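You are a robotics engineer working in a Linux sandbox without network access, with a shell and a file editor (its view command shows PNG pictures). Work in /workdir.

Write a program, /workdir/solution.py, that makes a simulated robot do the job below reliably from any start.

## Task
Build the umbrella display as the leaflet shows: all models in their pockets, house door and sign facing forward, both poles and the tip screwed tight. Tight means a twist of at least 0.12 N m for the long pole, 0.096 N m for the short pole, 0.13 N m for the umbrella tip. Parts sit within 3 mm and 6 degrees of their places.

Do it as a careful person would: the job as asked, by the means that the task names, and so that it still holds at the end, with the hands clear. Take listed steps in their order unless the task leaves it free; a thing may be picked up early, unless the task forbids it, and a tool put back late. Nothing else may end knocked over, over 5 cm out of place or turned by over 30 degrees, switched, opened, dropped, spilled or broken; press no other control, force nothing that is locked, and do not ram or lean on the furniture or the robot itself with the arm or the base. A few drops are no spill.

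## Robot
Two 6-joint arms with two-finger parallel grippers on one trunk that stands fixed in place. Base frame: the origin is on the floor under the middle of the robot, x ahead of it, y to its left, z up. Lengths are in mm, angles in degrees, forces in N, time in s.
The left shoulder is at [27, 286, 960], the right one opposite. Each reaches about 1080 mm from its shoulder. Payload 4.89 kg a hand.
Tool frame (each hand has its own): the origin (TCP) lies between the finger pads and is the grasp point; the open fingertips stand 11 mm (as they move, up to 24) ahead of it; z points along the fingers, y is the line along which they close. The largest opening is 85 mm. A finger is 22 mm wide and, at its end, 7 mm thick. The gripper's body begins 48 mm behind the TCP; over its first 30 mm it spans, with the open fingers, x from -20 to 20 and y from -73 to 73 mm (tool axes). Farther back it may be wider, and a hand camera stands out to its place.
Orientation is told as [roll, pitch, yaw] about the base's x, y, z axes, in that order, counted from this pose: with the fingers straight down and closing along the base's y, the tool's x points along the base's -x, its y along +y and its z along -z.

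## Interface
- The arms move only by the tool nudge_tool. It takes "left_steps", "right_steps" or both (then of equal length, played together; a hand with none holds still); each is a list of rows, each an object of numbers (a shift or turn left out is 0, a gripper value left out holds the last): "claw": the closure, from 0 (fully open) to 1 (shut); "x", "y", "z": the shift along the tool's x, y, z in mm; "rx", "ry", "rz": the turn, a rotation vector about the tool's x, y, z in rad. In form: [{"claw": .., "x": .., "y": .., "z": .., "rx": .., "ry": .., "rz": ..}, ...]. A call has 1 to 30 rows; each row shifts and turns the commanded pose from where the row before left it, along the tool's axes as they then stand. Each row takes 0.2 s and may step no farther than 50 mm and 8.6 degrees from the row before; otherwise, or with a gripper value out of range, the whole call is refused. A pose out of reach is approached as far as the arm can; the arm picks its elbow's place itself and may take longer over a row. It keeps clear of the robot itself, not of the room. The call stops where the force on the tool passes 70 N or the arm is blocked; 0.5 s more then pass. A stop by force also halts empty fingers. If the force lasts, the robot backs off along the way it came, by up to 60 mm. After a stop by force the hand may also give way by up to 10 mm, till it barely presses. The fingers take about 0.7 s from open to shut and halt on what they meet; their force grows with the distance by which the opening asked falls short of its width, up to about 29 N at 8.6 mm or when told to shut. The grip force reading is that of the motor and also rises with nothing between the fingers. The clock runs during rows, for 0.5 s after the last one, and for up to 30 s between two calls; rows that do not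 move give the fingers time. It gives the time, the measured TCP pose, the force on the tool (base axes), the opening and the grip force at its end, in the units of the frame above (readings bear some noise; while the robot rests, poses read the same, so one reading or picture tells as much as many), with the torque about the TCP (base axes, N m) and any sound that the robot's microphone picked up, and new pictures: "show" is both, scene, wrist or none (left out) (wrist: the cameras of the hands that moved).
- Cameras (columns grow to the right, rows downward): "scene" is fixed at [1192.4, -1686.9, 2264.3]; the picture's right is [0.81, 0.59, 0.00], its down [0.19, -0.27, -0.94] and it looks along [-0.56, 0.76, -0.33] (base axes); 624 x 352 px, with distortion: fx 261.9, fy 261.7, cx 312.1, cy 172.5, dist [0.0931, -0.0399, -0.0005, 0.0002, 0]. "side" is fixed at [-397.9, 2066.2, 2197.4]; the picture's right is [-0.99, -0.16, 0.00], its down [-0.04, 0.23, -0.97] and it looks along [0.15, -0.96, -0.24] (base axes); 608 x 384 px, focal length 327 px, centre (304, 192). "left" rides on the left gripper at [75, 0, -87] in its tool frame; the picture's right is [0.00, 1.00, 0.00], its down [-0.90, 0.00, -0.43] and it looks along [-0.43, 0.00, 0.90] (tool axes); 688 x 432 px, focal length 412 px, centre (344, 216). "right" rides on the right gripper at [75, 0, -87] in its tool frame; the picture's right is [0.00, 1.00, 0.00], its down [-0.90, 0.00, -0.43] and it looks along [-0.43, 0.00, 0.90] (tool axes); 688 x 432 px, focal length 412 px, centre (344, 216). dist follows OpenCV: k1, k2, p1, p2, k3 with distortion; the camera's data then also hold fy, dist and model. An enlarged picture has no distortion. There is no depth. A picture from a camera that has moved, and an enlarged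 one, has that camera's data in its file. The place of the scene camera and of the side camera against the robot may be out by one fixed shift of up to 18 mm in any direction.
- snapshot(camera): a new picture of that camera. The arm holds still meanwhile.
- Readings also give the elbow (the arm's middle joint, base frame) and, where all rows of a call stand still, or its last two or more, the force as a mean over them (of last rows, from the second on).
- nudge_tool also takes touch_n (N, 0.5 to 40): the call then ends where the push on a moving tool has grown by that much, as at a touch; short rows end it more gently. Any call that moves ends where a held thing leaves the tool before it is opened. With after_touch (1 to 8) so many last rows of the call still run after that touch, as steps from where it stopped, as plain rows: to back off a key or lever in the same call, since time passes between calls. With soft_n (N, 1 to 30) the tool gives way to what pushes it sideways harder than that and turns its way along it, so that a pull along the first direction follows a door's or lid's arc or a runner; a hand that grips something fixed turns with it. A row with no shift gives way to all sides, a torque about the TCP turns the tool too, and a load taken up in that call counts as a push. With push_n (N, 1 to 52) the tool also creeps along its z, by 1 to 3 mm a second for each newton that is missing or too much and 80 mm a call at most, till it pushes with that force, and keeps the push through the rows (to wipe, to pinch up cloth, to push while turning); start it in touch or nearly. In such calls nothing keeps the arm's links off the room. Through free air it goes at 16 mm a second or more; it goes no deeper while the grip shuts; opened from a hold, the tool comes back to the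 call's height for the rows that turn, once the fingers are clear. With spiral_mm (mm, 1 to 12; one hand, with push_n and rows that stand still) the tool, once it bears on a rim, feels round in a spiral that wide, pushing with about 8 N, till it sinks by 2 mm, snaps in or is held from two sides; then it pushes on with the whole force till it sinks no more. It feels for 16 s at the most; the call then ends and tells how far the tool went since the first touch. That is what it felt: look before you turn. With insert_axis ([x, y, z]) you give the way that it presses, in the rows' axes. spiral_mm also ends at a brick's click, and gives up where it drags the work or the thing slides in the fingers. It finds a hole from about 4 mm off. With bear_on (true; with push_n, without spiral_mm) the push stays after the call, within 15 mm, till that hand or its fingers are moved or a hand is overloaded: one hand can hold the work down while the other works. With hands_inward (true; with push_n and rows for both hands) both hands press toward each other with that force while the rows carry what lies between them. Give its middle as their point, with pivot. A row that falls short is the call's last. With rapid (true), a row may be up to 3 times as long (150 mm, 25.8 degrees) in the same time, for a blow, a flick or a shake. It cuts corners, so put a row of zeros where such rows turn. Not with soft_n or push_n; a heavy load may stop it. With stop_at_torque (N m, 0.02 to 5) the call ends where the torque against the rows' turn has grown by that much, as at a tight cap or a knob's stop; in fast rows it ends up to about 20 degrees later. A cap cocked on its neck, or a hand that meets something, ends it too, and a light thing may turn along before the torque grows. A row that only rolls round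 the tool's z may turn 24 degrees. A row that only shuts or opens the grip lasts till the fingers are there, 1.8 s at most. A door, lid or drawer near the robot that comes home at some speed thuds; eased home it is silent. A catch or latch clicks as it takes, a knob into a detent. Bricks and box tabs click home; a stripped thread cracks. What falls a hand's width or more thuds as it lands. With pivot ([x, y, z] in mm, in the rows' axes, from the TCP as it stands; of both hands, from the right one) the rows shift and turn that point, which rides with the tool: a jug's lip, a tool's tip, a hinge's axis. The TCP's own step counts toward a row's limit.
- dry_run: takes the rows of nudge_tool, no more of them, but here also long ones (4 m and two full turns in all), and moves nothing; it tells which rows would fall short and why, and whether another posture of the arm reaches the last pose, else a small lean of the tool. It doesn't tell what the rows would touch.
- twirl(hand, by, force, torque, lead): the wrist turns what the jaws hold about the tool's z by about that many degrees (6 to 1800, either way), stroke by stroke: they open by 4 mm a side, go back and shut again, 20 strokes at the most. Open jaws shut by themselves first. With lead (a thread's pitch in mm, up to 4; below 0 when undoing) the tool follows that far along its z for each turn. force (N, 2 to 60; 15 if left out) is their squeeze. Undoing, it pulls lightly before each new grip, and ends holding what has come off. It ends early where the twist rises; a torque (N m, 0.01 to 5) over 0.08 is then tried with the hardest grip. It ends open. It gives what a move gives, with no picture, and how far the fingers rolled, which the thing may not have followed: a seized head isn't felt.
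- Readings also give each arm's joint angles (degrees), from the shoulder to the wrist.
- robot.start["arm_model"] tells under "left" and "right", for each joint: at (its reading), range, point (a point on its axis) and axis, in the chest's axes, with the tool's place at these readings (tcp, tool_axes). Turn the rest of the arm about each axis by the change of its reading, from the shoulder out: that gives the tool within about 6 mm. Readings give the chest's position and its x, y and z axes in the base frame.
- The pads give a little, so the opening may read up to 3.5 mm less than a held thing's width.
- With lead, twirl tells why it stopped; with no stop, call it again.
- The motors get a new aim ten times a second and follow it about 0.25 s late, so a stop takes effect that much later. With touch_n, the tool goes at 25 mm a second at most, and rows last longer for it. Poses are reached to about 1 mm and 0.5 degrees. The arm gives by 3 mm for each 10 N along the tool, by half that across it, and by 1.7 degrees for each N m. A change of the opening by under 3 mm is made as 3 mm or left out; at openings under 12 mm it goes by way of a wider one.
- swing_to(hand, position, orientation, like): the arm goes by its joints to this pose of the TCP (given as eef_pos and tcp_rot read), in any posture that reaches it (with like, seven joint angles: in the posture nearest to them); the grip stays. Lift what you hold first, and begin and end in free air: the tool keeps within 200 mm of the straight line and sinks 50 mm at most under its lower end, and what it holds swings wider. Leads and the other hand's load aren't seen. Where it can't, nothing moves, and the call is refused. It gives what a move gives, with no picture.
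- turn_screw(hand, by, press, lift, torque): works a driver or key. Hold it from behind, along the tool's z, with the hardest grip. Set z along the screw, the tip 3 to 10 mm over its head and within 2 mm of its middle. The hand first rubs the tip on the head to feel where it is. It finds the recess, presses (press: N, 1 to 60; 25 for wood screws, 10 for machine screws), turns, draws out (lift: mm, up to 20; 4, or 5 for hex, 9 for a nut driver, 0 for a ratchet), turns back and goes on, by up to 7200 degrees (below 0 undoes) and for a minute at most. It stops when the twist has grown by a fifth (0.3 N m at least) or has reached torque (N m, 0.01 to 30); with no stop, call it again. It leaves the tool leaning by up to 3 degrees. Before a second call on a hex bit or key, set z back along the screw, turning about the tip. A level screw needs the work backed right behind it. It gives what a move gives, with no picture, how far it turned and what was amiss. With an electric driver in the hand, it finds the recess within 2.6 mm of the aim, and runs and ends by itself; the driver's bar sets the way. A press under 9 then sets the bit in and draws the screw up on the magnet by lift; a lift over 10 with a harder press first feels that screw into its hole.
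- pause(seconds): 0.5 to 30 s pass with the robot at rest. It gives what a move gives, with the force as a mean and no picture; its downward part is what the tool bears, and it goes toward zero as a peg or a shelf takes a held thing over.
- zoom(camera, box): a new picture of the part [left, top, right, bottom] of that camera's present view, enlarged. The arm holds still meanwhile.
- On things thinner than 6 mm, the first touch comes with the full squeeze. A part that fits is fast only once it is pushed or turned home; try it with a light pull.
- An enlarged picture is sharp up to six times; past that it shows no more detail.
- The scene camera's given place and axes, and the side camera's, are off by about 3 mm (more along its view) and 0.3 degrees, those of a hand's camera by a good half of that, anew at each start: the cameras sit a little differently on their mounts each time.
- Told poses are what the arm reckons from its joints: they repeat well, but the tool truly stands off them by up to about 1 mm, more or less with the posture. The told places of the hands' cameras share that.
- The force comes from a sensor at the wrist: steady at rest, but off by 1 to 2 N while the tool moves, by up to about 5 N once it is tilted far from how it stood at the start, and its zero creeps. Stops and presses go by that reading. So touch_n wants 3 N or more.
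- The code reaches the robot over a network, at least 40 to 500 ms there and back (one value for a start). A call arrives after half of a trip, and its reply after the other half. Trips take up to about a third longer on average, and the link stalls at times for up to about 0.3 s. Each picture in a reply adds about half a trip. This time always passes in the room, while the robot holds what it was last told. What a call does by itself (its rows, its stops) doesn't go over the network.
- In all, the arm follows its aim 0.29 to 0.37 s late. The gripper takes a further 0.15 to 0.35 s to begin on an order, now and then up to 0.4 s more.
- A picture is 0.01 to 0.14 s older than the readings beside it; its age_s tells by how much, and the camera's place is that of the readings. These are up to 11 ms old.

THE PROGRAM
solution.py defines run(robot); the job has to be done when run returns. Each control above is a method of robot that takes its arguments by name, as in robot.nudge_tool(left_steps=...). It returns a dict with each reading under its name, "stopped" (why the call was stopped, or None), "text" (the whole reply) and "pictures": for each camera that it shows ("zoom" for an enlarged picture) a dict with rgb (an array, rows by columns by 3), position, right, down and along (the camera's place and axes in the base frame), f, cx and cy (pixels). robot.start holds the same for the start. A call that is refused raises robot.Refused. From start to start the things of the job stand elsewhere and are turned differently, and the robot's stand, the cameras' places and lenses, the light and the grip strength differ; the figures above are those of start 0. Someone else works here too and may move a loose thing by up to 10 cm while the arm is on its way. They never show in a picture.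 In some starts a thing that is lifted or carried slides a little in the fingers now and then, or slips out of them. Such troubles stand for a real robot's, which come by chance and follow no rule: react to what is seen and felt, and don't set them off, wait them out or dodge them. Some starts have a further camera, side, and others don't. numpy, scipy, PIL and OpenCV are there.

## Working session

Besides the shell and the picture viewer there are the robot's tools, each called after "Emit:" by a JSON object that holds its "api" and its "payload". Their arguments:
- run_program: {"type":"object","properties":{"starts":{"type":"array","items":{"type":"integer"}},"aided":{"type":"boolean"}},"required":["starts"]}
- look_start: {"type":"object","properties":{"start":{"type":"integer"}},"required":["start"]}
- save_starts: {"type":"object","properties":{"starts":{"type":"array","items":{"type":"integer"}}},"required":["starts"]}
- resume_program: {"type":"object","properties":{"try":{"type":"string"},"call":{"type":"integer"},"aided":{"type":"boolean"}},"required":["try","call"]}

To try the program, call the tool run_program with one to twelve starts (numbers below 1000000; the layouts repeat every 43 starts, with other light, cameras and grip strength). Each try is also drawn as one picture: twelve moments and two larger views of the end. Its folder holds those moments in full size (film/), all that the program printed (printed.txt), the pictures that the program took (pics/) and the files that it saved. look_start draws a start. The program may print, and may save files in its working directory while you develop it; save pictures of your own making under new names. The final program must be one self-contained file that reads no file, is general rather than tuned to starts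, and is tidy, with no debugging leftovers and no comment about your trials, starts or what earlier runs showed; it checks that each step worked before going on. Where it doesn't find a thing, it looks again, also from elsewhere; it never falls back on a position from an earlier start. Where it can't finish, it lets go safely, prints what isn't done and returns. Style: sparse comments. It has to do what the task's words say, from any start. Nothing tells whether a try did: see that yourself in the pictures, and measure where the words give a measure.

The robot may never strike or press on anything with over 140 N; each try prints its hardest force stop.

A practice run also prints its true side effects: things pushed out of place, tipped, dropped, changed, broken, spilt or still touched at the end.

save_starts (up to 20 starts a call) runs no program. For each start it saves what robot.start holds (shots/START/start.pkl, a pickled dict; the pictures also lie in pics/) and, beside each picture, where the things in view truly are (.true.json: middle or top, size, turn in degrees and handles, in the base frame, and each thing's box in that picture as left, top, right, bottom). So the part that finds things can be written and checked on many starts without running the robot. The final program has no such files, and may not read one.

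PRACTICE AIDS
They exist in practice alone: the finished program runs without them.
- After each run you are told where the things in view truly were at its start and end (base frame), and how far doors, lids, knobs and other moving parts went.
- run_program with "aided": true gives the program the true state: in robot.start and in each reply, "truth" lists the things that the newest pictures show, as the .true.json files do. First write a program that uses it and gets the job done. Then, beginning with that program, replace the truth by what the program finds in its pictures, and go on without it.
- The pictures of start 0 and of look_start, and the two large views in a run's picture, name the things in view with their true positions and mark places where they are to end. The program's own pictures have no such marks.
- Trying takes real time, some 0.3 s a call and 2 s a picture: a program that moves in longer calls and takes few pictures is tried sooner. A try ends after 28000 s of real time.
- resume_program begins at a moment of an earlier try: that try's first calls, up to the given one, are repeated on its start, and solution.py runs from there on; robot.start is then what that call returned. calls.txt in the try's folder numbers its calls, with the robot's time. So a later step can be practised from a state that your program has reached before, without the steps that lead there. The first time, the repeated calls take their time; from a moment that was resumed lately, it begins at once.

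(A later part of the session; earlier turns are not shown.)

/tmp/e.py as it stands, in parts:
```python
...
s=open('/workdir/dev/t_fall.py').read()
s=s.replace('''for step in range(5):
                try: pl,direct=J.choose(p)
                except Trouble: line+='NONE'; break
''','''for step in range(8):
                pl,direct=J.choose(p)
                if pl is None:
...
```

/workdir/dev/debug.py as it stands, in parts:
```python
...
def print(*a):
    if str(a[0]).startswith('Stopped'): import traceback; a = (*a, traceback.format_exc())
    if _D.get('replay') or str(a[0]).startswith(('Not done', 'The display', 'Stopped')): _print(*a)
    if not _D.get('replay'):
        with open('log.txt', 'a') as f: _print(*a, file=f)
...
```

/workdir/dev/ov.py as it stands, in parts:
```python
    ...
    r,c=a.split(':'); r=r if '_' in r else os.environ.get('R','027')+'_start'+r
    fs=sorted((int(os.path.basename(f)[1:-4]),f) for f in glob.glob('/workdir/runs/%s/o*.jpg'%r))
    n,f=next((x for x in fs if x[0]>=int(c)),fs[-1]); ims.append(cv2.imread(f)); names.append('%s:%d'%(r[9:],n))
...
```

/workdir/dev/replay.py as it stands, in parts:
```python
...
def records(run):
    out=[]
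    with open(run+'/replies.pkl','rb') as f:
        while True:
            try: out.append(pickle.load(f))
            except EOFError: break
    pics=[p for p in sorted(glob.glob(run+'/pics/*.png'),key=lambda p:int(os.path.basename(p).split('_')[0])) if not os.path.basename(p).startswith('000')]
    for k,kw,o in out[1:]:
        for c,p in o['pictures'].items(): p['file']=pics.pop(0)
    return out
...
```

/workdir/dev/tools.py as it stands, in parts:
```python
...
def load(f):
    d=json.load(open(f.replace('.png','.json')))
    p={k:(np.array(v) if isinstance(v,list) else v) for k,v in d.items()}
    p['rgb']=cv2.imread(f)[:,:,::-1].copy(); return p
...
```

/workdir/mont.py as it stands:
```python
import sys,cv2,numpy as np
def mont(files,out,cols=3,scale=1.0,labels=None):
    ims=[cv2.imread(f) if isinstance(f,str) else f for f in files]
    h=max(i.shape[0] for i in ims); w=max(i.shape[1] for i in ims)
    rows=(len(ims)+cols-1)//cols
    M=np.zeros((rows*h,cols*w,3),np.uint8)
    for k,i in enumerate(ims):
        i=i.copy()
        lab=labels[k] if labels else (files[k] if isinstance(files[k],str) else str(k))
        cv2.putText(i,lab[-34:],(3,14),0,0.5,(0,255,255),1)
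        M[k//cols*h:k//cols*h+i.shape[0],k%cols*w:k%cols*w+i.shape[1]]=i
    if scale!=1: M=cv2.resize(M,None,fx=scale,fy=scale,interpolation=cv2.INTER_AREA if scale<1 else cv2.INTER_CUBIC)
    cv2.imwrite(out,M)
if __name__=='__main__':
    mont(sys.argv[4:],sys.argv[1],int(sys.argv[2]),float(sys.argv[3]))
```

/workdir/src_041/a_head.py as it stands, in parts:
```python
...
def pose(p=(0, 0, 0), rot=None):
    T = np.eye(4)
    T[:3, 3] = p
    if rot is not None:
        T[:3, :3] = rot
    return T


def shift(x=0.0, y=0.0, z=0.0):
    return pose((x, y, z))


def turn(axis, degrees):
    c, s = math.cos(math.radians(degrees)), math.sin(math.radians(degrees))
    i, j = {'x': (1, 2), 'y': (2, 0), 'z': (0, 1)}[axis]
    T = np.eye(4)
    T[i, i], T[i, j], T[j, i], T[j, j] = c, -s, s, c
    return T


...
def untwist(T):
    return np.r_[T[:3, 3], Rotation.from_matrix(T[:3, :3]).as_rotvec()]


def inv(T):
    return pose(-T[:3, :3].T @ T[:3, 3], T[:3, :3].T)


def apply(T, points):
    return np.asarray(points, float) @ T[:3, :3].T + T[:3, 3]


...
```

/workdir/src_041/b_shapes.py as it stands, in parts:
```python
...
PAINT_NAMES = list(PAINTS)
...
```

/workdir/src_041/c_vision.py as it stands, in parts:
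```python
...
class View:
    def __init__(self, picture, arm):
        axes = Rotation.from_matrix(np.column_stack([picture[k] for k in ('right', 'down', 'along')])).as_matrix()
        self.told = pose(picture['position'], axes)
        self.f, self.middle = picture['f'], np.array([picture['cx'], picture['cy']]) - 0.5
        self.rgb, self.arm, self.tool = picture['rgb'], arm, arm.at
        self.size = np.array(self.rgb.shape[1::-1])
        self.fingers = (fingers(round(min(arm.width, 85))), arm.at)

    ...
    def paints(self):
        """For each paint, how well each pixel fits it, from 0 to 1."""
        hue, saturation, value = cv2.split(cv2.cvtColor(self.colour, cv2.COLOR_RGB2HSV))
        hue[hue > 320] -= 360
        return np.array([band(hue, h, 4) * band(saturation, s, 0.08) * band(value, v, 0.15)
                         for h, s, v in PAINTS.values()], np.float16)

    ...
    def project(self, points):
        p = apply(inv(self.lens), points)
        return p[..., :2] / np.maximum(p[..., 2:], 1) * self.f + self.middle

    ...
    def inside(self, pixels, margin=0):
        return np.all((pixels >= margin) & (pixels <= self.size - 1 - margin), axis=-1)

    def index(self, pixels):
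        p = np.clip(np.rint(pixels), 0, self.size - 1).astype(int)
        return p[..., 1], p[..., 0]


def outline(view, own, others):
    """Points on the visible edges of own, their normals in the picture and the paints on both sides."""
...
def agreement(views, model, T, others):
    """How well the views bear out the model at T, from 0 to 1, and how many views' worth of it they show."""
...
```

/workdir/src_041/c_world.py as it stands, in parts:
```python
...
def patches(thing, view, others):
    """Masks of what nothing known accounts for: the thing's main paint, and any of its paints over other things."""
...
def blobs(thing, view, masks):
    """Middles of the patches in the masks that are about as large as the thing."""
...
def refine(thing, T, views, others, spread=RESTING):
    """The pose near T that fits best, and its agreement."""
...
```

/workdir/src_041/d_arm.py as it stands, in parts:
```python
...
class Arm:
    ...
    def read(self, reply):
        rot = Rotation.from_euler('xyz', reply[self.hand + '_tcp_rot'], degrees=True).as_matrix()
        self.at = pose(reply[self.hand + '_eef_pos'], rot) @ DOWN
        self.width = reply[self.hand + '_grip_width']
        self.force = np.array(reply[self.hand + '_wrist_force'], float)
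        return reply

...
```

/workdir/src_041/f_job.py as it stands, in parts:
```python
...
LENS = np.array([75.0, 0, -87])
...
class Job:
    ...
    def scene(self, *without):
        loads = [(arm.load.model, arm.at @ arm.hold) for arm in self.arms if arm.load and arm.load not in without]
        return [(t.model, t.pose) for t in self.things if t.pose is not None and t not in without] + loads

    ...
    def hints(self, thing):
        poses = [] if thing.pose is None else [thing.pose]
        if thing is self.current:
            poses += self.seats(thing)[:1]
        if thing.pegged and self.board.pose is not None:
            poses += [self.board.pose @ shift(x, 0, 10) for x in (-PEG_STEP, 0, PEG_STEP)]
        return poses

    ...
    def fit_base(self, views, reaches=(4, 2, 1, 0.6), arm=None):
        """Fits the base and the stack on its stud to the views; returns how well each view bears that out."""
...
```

View /tmp/m1.png

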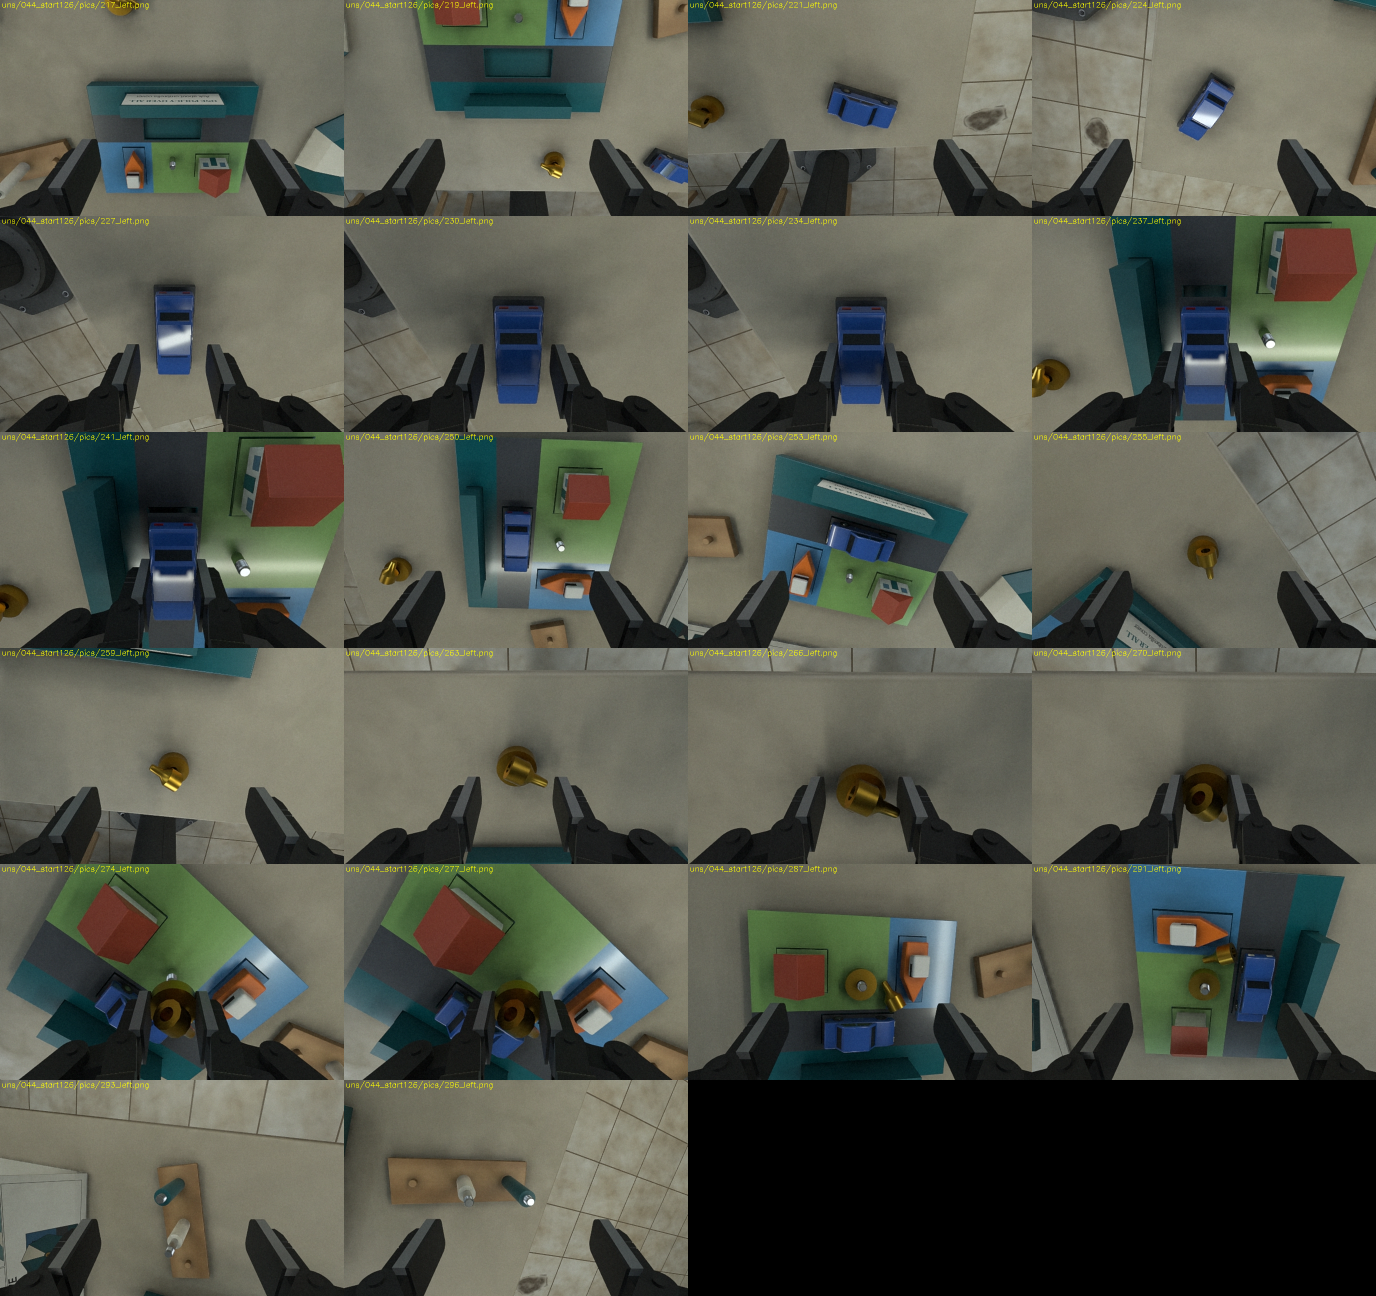

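```bash
cd /workdir; cat dev/views.py; cat dev/debug.py; cat build.sh; ls shots | tr '\n' ' '
```

```text
exec(open('/workdir/dev/replay.py').read())
from types import SimpleNamespace as NS
import re
NAME = {'base': 'display base', 'house': 'display house', 'boat': 'display boat', 'sign': 'display sign', 'car': 'display car', 'canopy': 'umbrella canopy', 'tip': 'umbrella tip'}
def tw(T): return np.r_[T[:3,3],np.degrees(untwist(T)[3:])].round(2)
class Run:
    def __init__(s,run):
        s.run=run; s.fake=Fake(run); s.rec=s.fake.rec
        s.arms={h:Arm(s.fake,h) for h in('left','right')}
        snaps=[(kw['camera'],o['pictures'][kw['camera']]['file']) for k,kw,o in s.rec if k=='snapshot'][:8]
        for h,a in s.arms.items():
            a.table_colour=np.median([cv2.imread(f)[:300:4,::4,::-1] for c,f in snaps if c==h],axis=(0,1,2))
        for m in re.finditer(r'calibrated (\w+) \[([^\]]*)\]',open(run+'/log.txt').read()):
            v=np.array(m.group(2).split(),float); s.arms[m.group(1)].lens_fix=twist(np.r_[v[:3],np.radians(v[3:])])
    def view(s,i):
        k,kw,o=s.rec[i]; h=kw['camera']; j=i
        while h+'_eef_pos' not in s.rec[j][2]: j-=1
        a=s.arms[h]; a.read(s.rec[j][2]); p=dict(o['pictures'][h]); p['rgb']=cv2.imread(p['file'])[:,:,::-1]
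        v=View(p,a); v.truth={t['name']:t for t in o.get('truth',[])}; v.width=a.width
        return v
def crop(im,v,c,r=70,k=3):
    u=v.size-1-v.project(c); x,y=np.clip(u,r,v.size-r).astype(int)
    return im[(y-r)*k:(y+r)*k,(x-r)*k:(x+r)*k]


# ================= DEBUG (dev builds only)
import time as _time, pickle as _pickle, os as _os
np.set_printoptions(precision=2, suppress=True, linewidth=200)
_D = dict(n=0, truth={}, job=None, clock=0, calls=0)
_NAME = {'base': 'display base', 'house': 'display house', 'boat': 'display boat', 'sign': 'display sign', 'car': 'display car', 'canopy': 'umbrella canopy', 'tip': 'umbrella tip'}
_print = print
def print(*a):
    if str(a[0]).startswith('Stopped'): import traceback; a = (*a, traceback.format_exc())
    if _D.get('replay') or str(a[0]).startswith(('Not done', 'The display', 'Stopped')): _print(*a)
    if not _D.get('replay'):
        with open('log.txt', 'a') as f: _print(*a, file=f)
def _p(*a): print('[%3d]' % _D['calls'], *a)
def _tw(T): return np.r_[T[:3, 3], np.degrees(untwist(T)[3:])].round(2)
def _err(t):
    x = _D['truth'].get(_NAME.get(t.name, t.name))
    if not x or t.pose is None: return ''
    return 'err %s yaw %.0f tilt %.0f/%s' % ((apply(t.pose, t.model.centre) - x['centre']).round(1), (heading(t.pose) - x['yaw'] + t.period / 2) % t.period - t.period / 2 if t.period else 0, lean_of(t.pose), x['tilt'])
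def _rec(k, kw, out):
    if _D.get('replay'): return
    o = dict(out); o['pictures'] = {c: {a: b for a, b in p.items() if a != 'rgb'} for c, p in out.get('pictures', {}).items()}
    with open('replies.pkl', 'ab') as f: _pickle.dump((k, kw, o), f)
class _Robot:
    def __init__(s, r): s.r = r; s.start = r.start; s.Refused = r.Refused
    def __getattr__(s, k):
        def f(**kw):
            out = getattr(s.r, k)(**kw); _D['calls'] += 1; _D['clock'] = out.get('clock', _D['clock'])
            for t in out.get('truth', []): _D['truth'][t['name']] = t
            _rec(k, kw, out)
            if k == 'twirl' or 'push_n' in kw: _p('   ', k, {a: b for a, b in kw.items() if 'steps' not in a and a != 'insert_axis'}, 'TIGHT' if 'torque asked' in out['text'] else '', [(a, out[a]) for a in out if 'rolled' in a or 'went' in a], out.get('left_eef_pos'))
            elif out.get('stopped') and 'as much as was asked' not in out['stopped']: _p('    stopped:', out['stopped'][:150], out.get('left_eef_pos'), out.get('left_wrist_force'))
            for a in out:
                if 'sound' in a or 'heard' in a: _p('    sound', out[a])
            return out
        return f
def _wrap(cls, name, after=None, before=None):
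    f = getattr(cls, name)
    def g(self, *a, **k):
        if before: before(self, *a, **k)
        r = f(self, *a, **k)
        if after: after(self, r, *a, **k)
        return r
    setattr(cls, name, g)
def _overlay(job, view, *a):
    _D['job'] = job; _D['view'] = view
    im = view.rgb[:, :, ::-1].copy(); sc = job.scene()
    for i, own in enumerate(sc):
        if own[0] in (job.leaflet.model, job.neighbour.model): continue
        p = outline(view, [own], sc[:i] + sc[i + 1:])[0]
        if len(p): im[view.index(view.project(p))] = (255, 0, 255)
    cv2.imwrite('o%03d.jpg' % _D['calls'], im[::-1, ::-1])
_wrap(Job, 'look', lambda j, v, *a: _overlay(j, v))
_wrap(Job, 'survey', lambda j, r: _p('survey', [(t.name, _err(t) if t.pose is not None else None) for t in j.kit if t.pose is None or norm(apply(t.pose, t.model.centre) - _D['truth'].get(_NAME.get(t.name, t.name), dict(centre=apply(t.pose, t.model.centre)))['centre']) > 8]))
_wrap(Job, 'calibrate', lambda j, r, arm: _p('calibrated', arm.hand, _tw(arm.lens_fix), _tw(j.base.pose)))
_wrap(Job, 'find', lambda j, r, t, v, least: j.table_top is not None and _p('  find%d' % len(v), '%.2f' % r, v[-1].arm.hand[0], None if t.pose is None else t.pose[:3, 3].round(1), 'off', None if t.pose is None else np.round(j.offset(t, t.pose), 1), _err(t)))
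_wrap(Job, 'take', lambda j, r, p, pl, *a: _p('  took', p.name, 'width', pl.arm.width), lambda j, p, pl, *a: _p('  plan', p.name, pl.arm.hand, 'cost %.1f' % pl.cost, 'grip', pl.grip.axis, pl.grip.width, 'open', pl.opening, 'lean %.0f/%.0f' % (lean_of(pl.pick), lean_of(pl.goal @ inv(pl.lying) @ pl.pick)), 'goal', pl.goal[:3, 3]))
def _hold(j, r, arm):
    v = _D['view']; _overlay(j, v); x = _D['truth'].get(_NAME.get(arm.load.name, arm.load.name))
    err = apply(inv(v.tool), [apply(v.tool @ arm.hold, arm.load.model.centre), x['centre']]) if x else np.zeros((2, 3))
    _p('  hold', 'stayed %.2f' % stayed(_D['ref'], v, arm.load.model, _D['hold']), 'same %.1f' % (arm.hold - _D['hold'])[1, 3] if arm.hold_view is _D['ref'] else _tw(arm.hold @ inv(_D['hold']))[3:].round(1).tolist() + [round(gap(arm.hold, _D['hold']), 1)], 'q %.2f' % agreement([v], arm.load.model, v.tool @ arm.hold, j.scene(arm.load))[0], 'est-true', (err[0] - err[1]).round(1), 'tilt %.0f/%s' % (lean_of(v.tool @ arm.hold), x and x['tilt']), 'off', _tw(inv(j.base.pose @ arm.load.seat) @ arm.at @ arm.hold)[:3].round(1))
    _D['holds'].append((_D['refcall'] if _D['ref'] is _D.get('ref0') else _D['refcall'], _D['calls'], arm.load.name, _D['hold'], arm.hold, [(t.name, t.pose) for t in j.things if t.pose is not None]))
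    if arm.hold_view is not _D['ref']: _D['refcall'] = _D['calls']
    if not _D.get('replay'): _pickle.dump(_D['holds'], open('holds.pkl', 'wb'))
_D['holds'] = []
_wrap(Job, 'check_hold', _hold, lambda j, arm: _D.update(hold=arm.hold, ref=arm.hold_view))
_wrap(Job, 'fit_hold', lambda j, r, arm, view, *a: view is arm.hold_view and _D.update(refcall=_D['calls']))
_wrap(Job, 'install', lambda j, r, p: _p('INSTALLED' if r else 'FAILED', p.name, 'cpu %.0f' % _time.process_time()), lambda j, p: _p('==', p.name))
_wrap(Job, 'drag', None, lambda j, p: _p('  DRAG', p.name))
_wrap(Job, 'sink', lambda j, r, arm, part, short, free: _p('  sink', 'in' if r else 'MISS', '%.1f' % short()))
_run = run
def run(robot):
    for t in robot.start.get('truth', []): _D['truth'][t['name']] = t
    _rec('start', {}, robot.start)
    _run(_Robot(robot))
#!/bin/bash
# build.sh [dev files...]
cd /workdir
cat src/a_head.py src/b_shapes.py src/b_things.py src/c_vision.py src/c_world.py src/d_arm.py src/e_plan.py src/f_job.py "$@" > solution.py
python -m py_compile solution.py
0 1 10 11 12 13 14 15 16 17 18 19 2 20 21 22 23 24 25 26 27 28 29 3 30 31 4 5 6 7 8 9 
```

```bash
cd /workdir; cat src/b_shapes.py; nproc; free -g | head -2
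```

```text
# ---------------------------------------------------------------- shapes

ANY = (-999, 999)
PAINTS = {  # ranges of hue, of saturation and of brightness against the table
    'teal': ((152, 195), (0.17, 9), (0.1, 9)), 'green': ((62, 108), (0.2, 9), (0.2, 9)),
    'sky': ((197, 214), (0.13, 9), (0.2, 9)), 'blue': ((215, 248), (0.2, 9), (0.15, 9)),
    'red': ((-12, 15), (0.35, 9), (0.2, 9)), 'orange': ((16, 29), (0.6, 9), (0.2, 9)),
    'wood': ((23, 35), (0.35, 0.63), (0.3, 9)), 'brass': ((33, 62), (0.5, 9), (0.15, 9)),
    'white': (ANY, (-9, 0.3), (0.68, 9)), 'grey': (ANY, (-9, 0.2), (-9, 0.95)),
    'steel': (ANY, (-9, 0.35), ANY), 'black': (ANY, ANY, (-9, 0.5))}
PAINT_NAMES = list(PAINTS)
WHITE = PAINT_NAMES.index('white')


class Solid:
    """A convex piece of one paint."""

    def __init__(self, paint, corners):
        self.paint, self.corners = PAINT_NAMES.index(paint), np.array(corners, float)
        hull = ConvexHull(self.corners)
        planes, face = np.unique(hull.equations.round(5) + 0.0, axis=0, return_inverse=True)
        face = face.ravel()
        self.normals, self.offsets = planes[:, :3], planes[:, 3]
        self.centre = (self.corners.min(0) + self.corners.max(0)) / 2
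        self.radius = norm(self.corners - self.centre).max()
        self.triangles = self.corners[hull.simplices]
        self.edges = [(*self.corners[np.delete(hull.simplices[i], k)], self.normals[face[i]], self.normals[face[j]])
                      for i, row in enumerate(hull.neighbors) for k, j in enumerate(row) if face[i] < face[j]]

    def meet(self, origin, rays):
        """Indices of the unit rays that hit, and their depths."""
        v = self.centre - origin
        near = np.flatnonzero(v @ v - (rays @ v) ** 2 < self.radius ** 2)
        slope = rays[near] @ self.normals.T
        slope[slope == 0] = 1e-12
        t = -(self.normals @ origin + self.offsets) / slope
        enter, leave = np.where(slope < 0, t, -np.inf).max(1), np.where(slope > 0, t, np.inf).min(1)
        hit = (enter < leave) & (enter > 0)
        return near[hit], enter[hit]

    def skin(self, spacing):
        points = []
        for a, b, c in self.triangles:
            n = math.ceil(max(norm(b - a), norm(c - a), norm(c - b)) / spacing)
            i, j = np.nonzero(np.add.outer(np.arange(n + 1), np.arange(n + 1)) <= n)
            points.append(a + np.outer(i, b - a) / n + np.outer(j, c - a) / n)
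        points = np.vstack(points)
        return points[np.unique(np.floor(points / spacing * 1.5), axis=0, return_index=True)[1]]


class Model:
    def __init__(self, *solids):
        self.solids = solids
        self.corners = np.vstack([s.corners for s in solids])
        self.edges = np.array([e for s in solids for e in s.edges])
        self.centre = (self.corners.min(0) + self.corners.max(0)) / 2
        self.radius = norm(self.corners - self.centre).max()


def box(paint, x, y, z):
    """Each span is a pair, or a half width about the middle."""
    return Solid(paint, list(product(*[s if isinstance(s, tuple) else (-s, s) for s in (x, y, z)])))


def mirrored(paint, axis, corners):
    corners = np.array(corners, float)
    return Solid(paint, np.vstack([corners, corners * (1 - 2 * np.eye(3)[axis])]))


def lathe(paint, profile, sides=24, at=(0, 0), span=(0, 360)):
    angles = np.radians(np.arange(span[0], min(span[1] + 1, span[0] + 360), 360 / sides))
    return Solid(paint, [(at[0] + r * math.cos(a), at[1] + r * math.sin(a), z) for r, z in profile for a in angles])


def stud(foot, top, at=(0, 0)):
    return lathe('steel', [(3.9, foot), (3.9, top - 2), (3, top)], 12, at)


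def cast(origin, rays, scene):
    """Depth, paint and owner of what each ray meets first among (model, pose) pairs."""
    depth, paint, owner = np.full(len(rays), np.inf), np.full(len(rays), -1), np.full(len(rays), -1)
    for k, (model, T) in enumerate(scene):
        o = apply(inv(T), origin)
        d = rays @ T[:3, :3]
        v = model.centre - o
        near = np.flatnonzero(v @ v - (d @ v) ** 2 < model.radius ** 2)
        d = d[near]
        for solid in model.solids if len(near) else ():
            i, t = solid.meet(o, d)
            i = near[i]
            first = t < depth[i]
            i = i[first]
            depth[i], paint[i], owner[i] = t[first], solid.paint, k
    return depth, paint, owner


def fingertip(width):
    """How far the fingertips stand ahead of the TCP."""
    return math.sqrt(57.5 ** 2 - (width / 2 - 5.7) ** 2) - 33


@lru_cache(None)
def fingers(width):
    h, tip = width / 2, fingertip(width)
    solids = [box('black', 20, 42, (-100, -48))]
    for s in (1, -1):
        solids += [box('black', 11, (s * h, s * (h + 7)), (tip - 37, tip)),
                   box('black', 8, (s * (h + 7), s * (h + 13.5)), (tip - 40, tip - 6)),
                   mirrored('black', 0, [(x, s * y, z) for x, y, z in [
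                       (14, h + 1, tip - 37), (14, h + 15, tip - 37), (14, h + 1, tip - 50), (14, h + 33, tip - 44),
                       (20, 10, -66), (14, 73, -66), (20, 10, -86), (14, 73, -86)]])]
    return Model(*solids)


@lru_cache(None)
def hand_points(width):
    body = [box('black', (30, 100), 19, (-135, -83)), box('black', (-55, -30), 20, (-120, -82)),
            lathe('black', [(40, -100), (40, -190)], 12)]
    fine = [s.skin(3) for s in fingers(width).solids[1:] if s.radius < 25]
    coarse = [s.skin(7) for s in (*fingers(width).solids, *body) if s.radius >= 25]
    return np.vstack(fine + coarse)
2
               total        used        free      shared  buff/cache   available
Mem:               3           0           3           0           0           3
```

```bash
cd /workdir
cat > dev/pv.py <<'EOF'
# loads pictures of any run (aided or not) as Views
import sys, json, glob, pickle, time, os
for _f in 'a_head b_shapes b_things c_vision c_world d_arm e_plan f_job'.split():
    exec(open('/workdir/%s/%s.py' % (os.environ.get('SRC', 'src'), _f)).read())
np.set_printoptions(precision=2, suppress=True, linewidth=200)
from types import SimpleNamespace as NS
MOUNT = pose(LENS, Rotation.from_matrix(np.column_stack([(0, 1, 0), (-0.9012, 0, -0.4334), (-0.4334, 0, 0.9012)])).as_matrix())
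def tw(T): return np.r_[T[:3, 3], np.degrees(untwist(T)[3:])].round(1)
class Pics:
    def __init__(s, run):
        s.run = '/workdir/runs/' + run
        s.files = [f for f in sorted(glob.glob(s.run + '/pics/*.png'), key=lambda f: int(f.split('/')[-1].split('_')[0])) if not f.split('/')[-1].startswith('000') and ('left' in f or 'right' in f)]
        s.nums = [int(f.split('/')[-1].split('_')[0]) for f in s.files]
        s.job = Job(NS(start=pickle.load(open('/workdir/shots/0/start.pkl', 'rb')), Refused=KeyError))
        s.arms = {a.hand: a for a in s.job.arms}
        for h, a in s.arms.items():
            a.table_colour = np.median([cv2.imread(f)[:300:4, ::4, ::-1] for f in s.files[:8] if h in f.split('/')[-1]], axis=(0, 1, 2))
    def view(s, n, width=85):
        f = s.files[s.nums.index(n)]; p = json.load(open(f[:-4] + '.json')); p['rgb'] = cv2.imread(f)[:, :, ::-1]
        a = s.arms['left' if 'left' in f.split('/')[-1] else 'right']; a.width = width
        a.at = pose(p['position'], Rotation.from_matrix(np.column_stack([p[k] for k in ('right', 'down', 'along')])).as_matrix()) @ inv(MOUNT)
        v = View(p, a); v.n = n
        return v
    def survey(s):
        J = s.job; views = [s.view(n) for n in s.nums[:8]]
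        J.sweep = lambda r: views
        def cal(arm):
            vs = [s.view(n) for n in s.nums[8:14]]; J.fit_base(vs, (8, 4, 2, 1, 0.6, 0.6), arm); J.seen_from_above = J.base.pose
        J.calibrate = cal
        J.survey(); s.sv = views
        return J
def overlay(view, scene, k=1):
    im = cv2.resize(view.rgb[:, :, ::-1].copy(), None, fx=k, fy=k, interpolation=cv2.INTER_CUBIC)
    for i, own in enumerate(scene):
        p = outline(view, [own], scene[:i] + scene[i + 1:])[0]
        for u in view.project(p) if len(p) else []: cv2.circle(im, tuple(int(round(c)) for c in (u + 0.5) * k - 0.5), 0, (255, 0, 255), -1)
    return im
EOF
cat > /tmp/t1.py <<'EOF'
exec(open('/workdir/dev/pv.py').read())
P = Pics('044_start209'); t0=time.time(); J = P.survey(); print(time.time()-t0)
for t in J.things: print(t.name, None if t.pose is None else tw(t.pose))
p = J.umbrella[2]
for v in P.sv: print(v.n, agreement([v], p.model, p.pose, J.scene(p)))
print('hints', [(round(refine(p, T, P.sv, J.scene(p))[0],2), T[:3,3].round()) for T in J.hints(p)])
from mont import mont
mont([overlay(v, J.scene()) for v in P.sv], '/tmp/m1.png', 3, 0.66)
EOF
PYTHONPATH=/workdir python /tmp/t1.py
```

```text
Traceback (most recent call last):
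  File "/tmp/t1.py", line 1, in <module>
    exec(open('/workdir/dev/pv.py').read())
    ~~~~^^^^^^^^^^^^^^^^^^^^^^^^^^^^^^^^^^^
  File "<string>", line 4, in <module>
  File "<string>", line 8, in <module>
ModuleNotFoundError: No module named 'cv2'
```

View /tmp/m1.png

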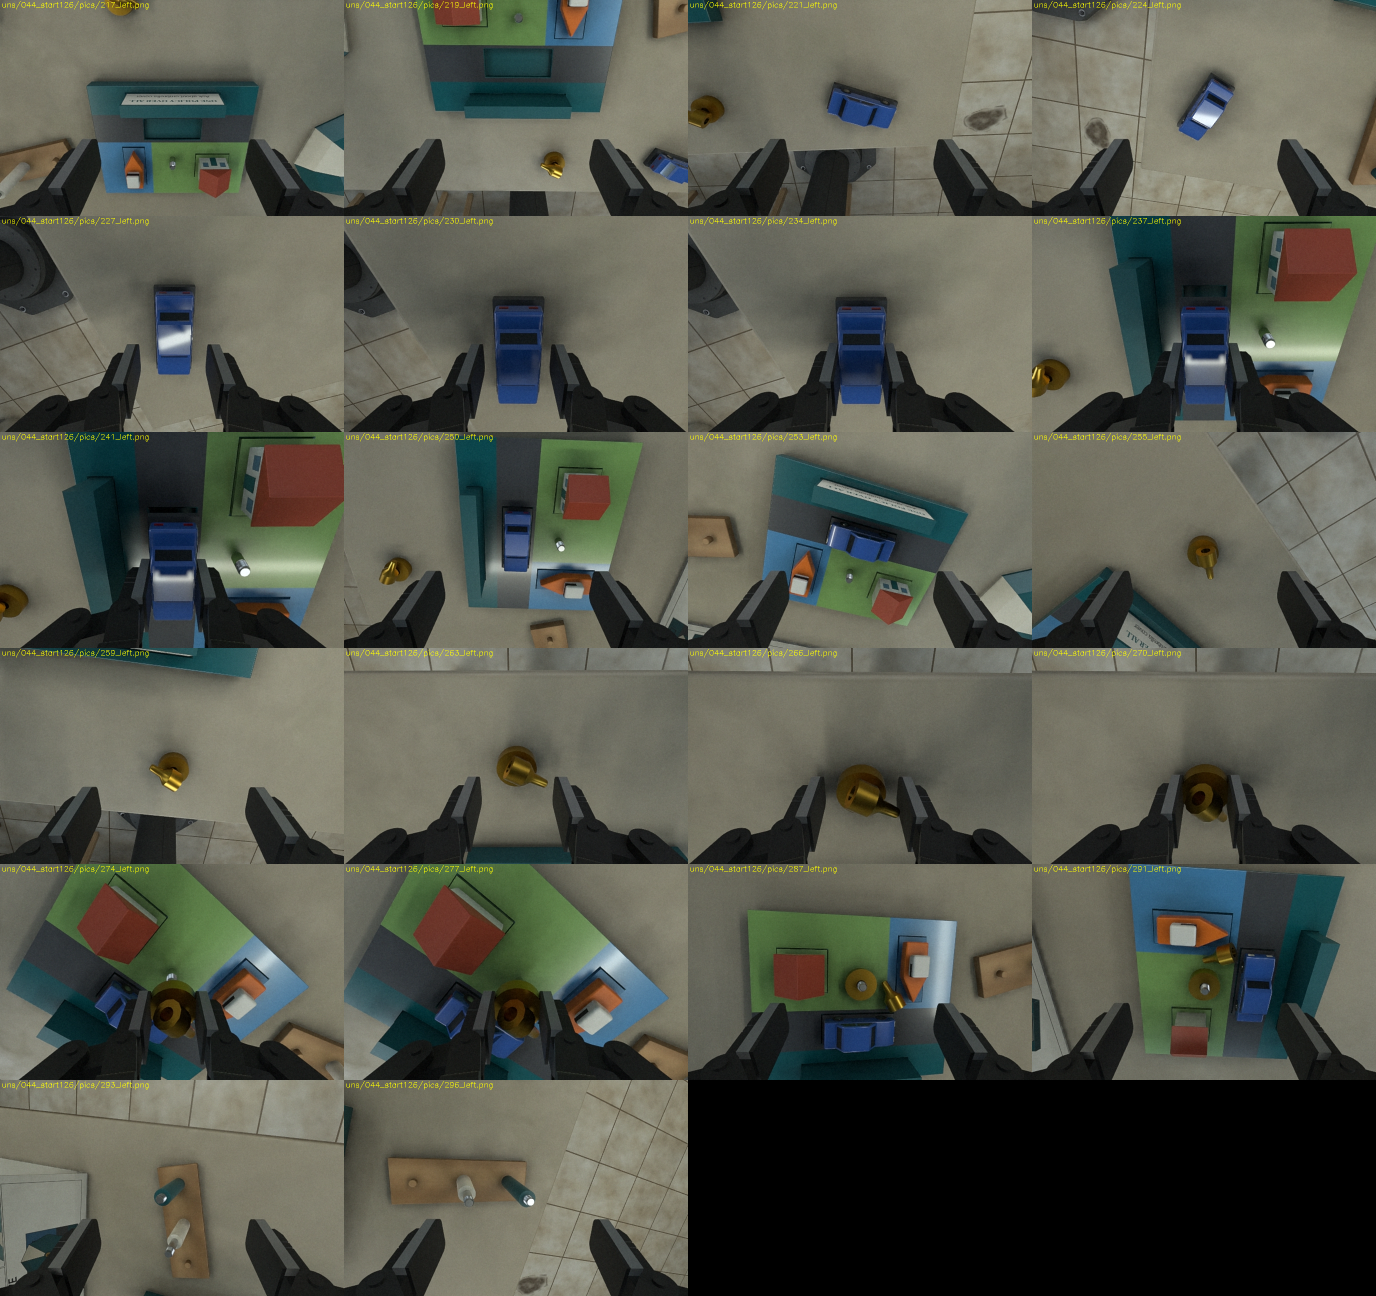

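```bash
cd /workdir; sed -i '2a sys.path.append("/workdir"); from mont import mont' dev/pv.py; python /tmp/t1.py
```

```text
30.323994398117065
base [ 730.7 -105.7  741.2   -0.    -0.    89.8]
pole board [ 753.8 -531.4  740.    -0.     0.    -0.1]
house [544.1 150.7 740.3   0.   -0.2 -16.9]
boat [900.2 -36.5 740.1   0.4   0.4  78.3]
sign [ 897.  -291.4  739.9    0.1   -0.2 -109.1]
car [ 898.7 -179.5  739.9    0.2   -0.2  139.5]
foot ring [912.8  67.  740.4   0.    0.4  -0. ]
long pole None
short pole [246.7 -63.5 740.   -0.    0.2   0. ]
canopy [ 716.3 -360.2  740.4   -0.1    0.6  103.9]
tip [ 583.7 -181.3  748.7   40.7   83.1  -40.7]
leaflet [ 536.4 -184.1  740.     0.     0.    83.9]
next station [ 732.9 -104.2  740.     0.     0.    89.9]
2 (np.float64(0.0), 0.0)
5 (np.float64(0.40393299003443), np.float64(1.0))
7 (np.float64(0.0), 0.0)
10 (np.float64(0.0), 0.0)
12 (np.float64(0.0), 0.0)
15 (np.float64(0.0), 0.0)
17 (np.float64(0.0), 0.0)
20 (np.float64(0.0), 0.0)
hints [(np.float64(0.39), array([247., -64., 740.])), (np.float64(0.0), array([ 702., -531.,  750.])), (np.float64(0.0), array([ 754., -531.,  750.])), (np.float64(0.0), array([ 806., -531.,  750.]))]
```

View /tmp/m1.png

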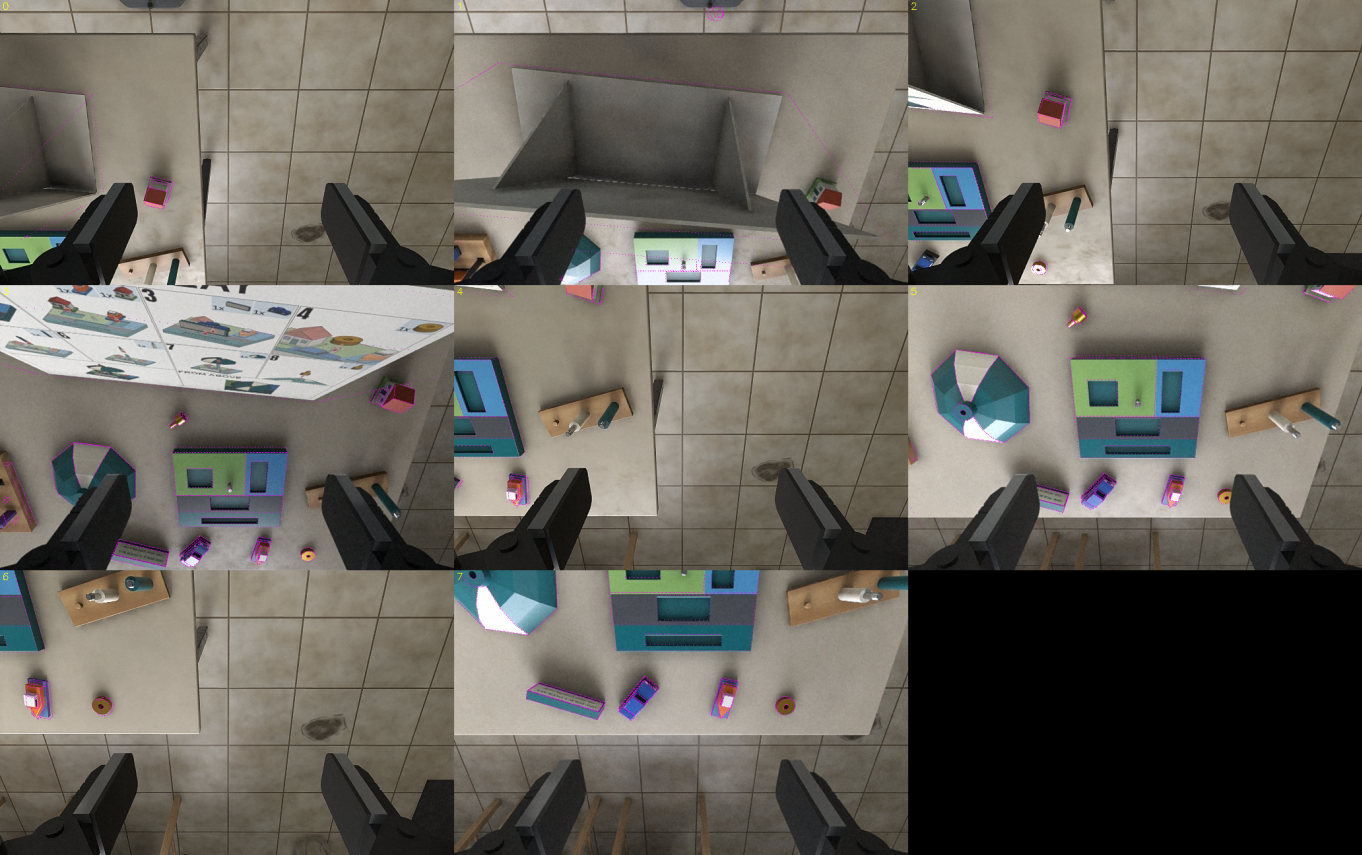

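```bash
cd /workdir; cat > /tmp/t2.py <<'EOF'
exec(open('/workdir/dev/pv.py').read())
P = Pics('044_start209'); J = P.survey()
b = J.board; others = J.scene(b)
print({h: a.table_colour for h, a in P.arms.items()})
print('false', refine(b, b.pose, P.sv, others)[0], [np.round(agreement([v], b.model, b.pose, others),2) for v in P.sv])
s, T = refine(b, shift(737,119,740) @ turn('z', 105), P.sv, others); print('true', s, tw(T), [np.round(agreement([v], b.model, T, others),2) for v in P.sv])
W = PAINT_NAMES.index('wood')
for v in P.sv:
    pts = apply(T, [(x, y, 10) for x in (-65,-30,30,65) for y in (-18,18)]); px = v.project(pts); px = px[v.inside(px)]
    if len(px): print(v.n, np.median(cv2.cvtColor(v.colour, cv2.COLOR_RGB2HSV)[v.index(px)], 0), v.paints[W][v.index(px)].mean(), [m.round() for m in blobs(b, v, patches(b, v, others)[:1])], v.project(T[:3,3]).round())
mont([np.hstack([overlay(v, [(b.model, T)]), cv2.cvtColor((v.paints[W]*255).astype(np.uint8), cv2.COLOR_GRAY2BGR)]) for v in P.sv[2:]], '/tmp/m1.png', 2, 0.5)
EOF
python /tmp/t2.py
```

```text
{'left': array([138., 130., 115.]), 'right': array([136., 131., 120.])}
false 0.5622085185248805 [array([0., 0.]), array([0., 0.]), array([0., 0.]), array([0.53, 0.74]), array([0., 0.]), array([0., 0.]), array([0., 0.]), array([0., 0.])]
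true 0.3829501771197931 [738.  118.2 741.9   0.2  -0.1 105.5] [array([0.1 , 0.99]), array([0.06, 0.35]), array([0.23, 0.6 ]), array([0.46, 0.42]), array([0.51, 1.  ]), array([0.39, 1.  ]), array([0.7 , 0.95]), array([0.29, 0.9 ])]
2 [26.7   0.22  1.59] 0.010666 [array([234., 386.])] [234. 396.]
5 [26.29  0.18  0.85] 0.02283 [] [502. 399.]
7 [42.65  0.25  0.44] 0.1622 [array([260., 289.]), array([222., 298.])] [219. 307.]
10 [29.12  0.4   0.44] 0.5 [array([ 20., 315.]), array([476., 321.]), array([576., 296.])] [523. 308.]
12 [30.57  0.42  1.14] 0.75 [array([197., 190.]), array([267., 403.])] [201. 192.]
15 [28.95  0.48  1.15] 0.875 [array([548., 192.]), array([215., 404.]), array([262., 405.]), array([376., 403.]), array([  4., 255.])] [549. 191.]
17 [30.33  0.47  1.16] 1.0 [array([168.,  38.])] [175.  37.]
20 [29.3   0.5   1.11] 0.857 [array([575.,  38.])] [585.  33.]
```

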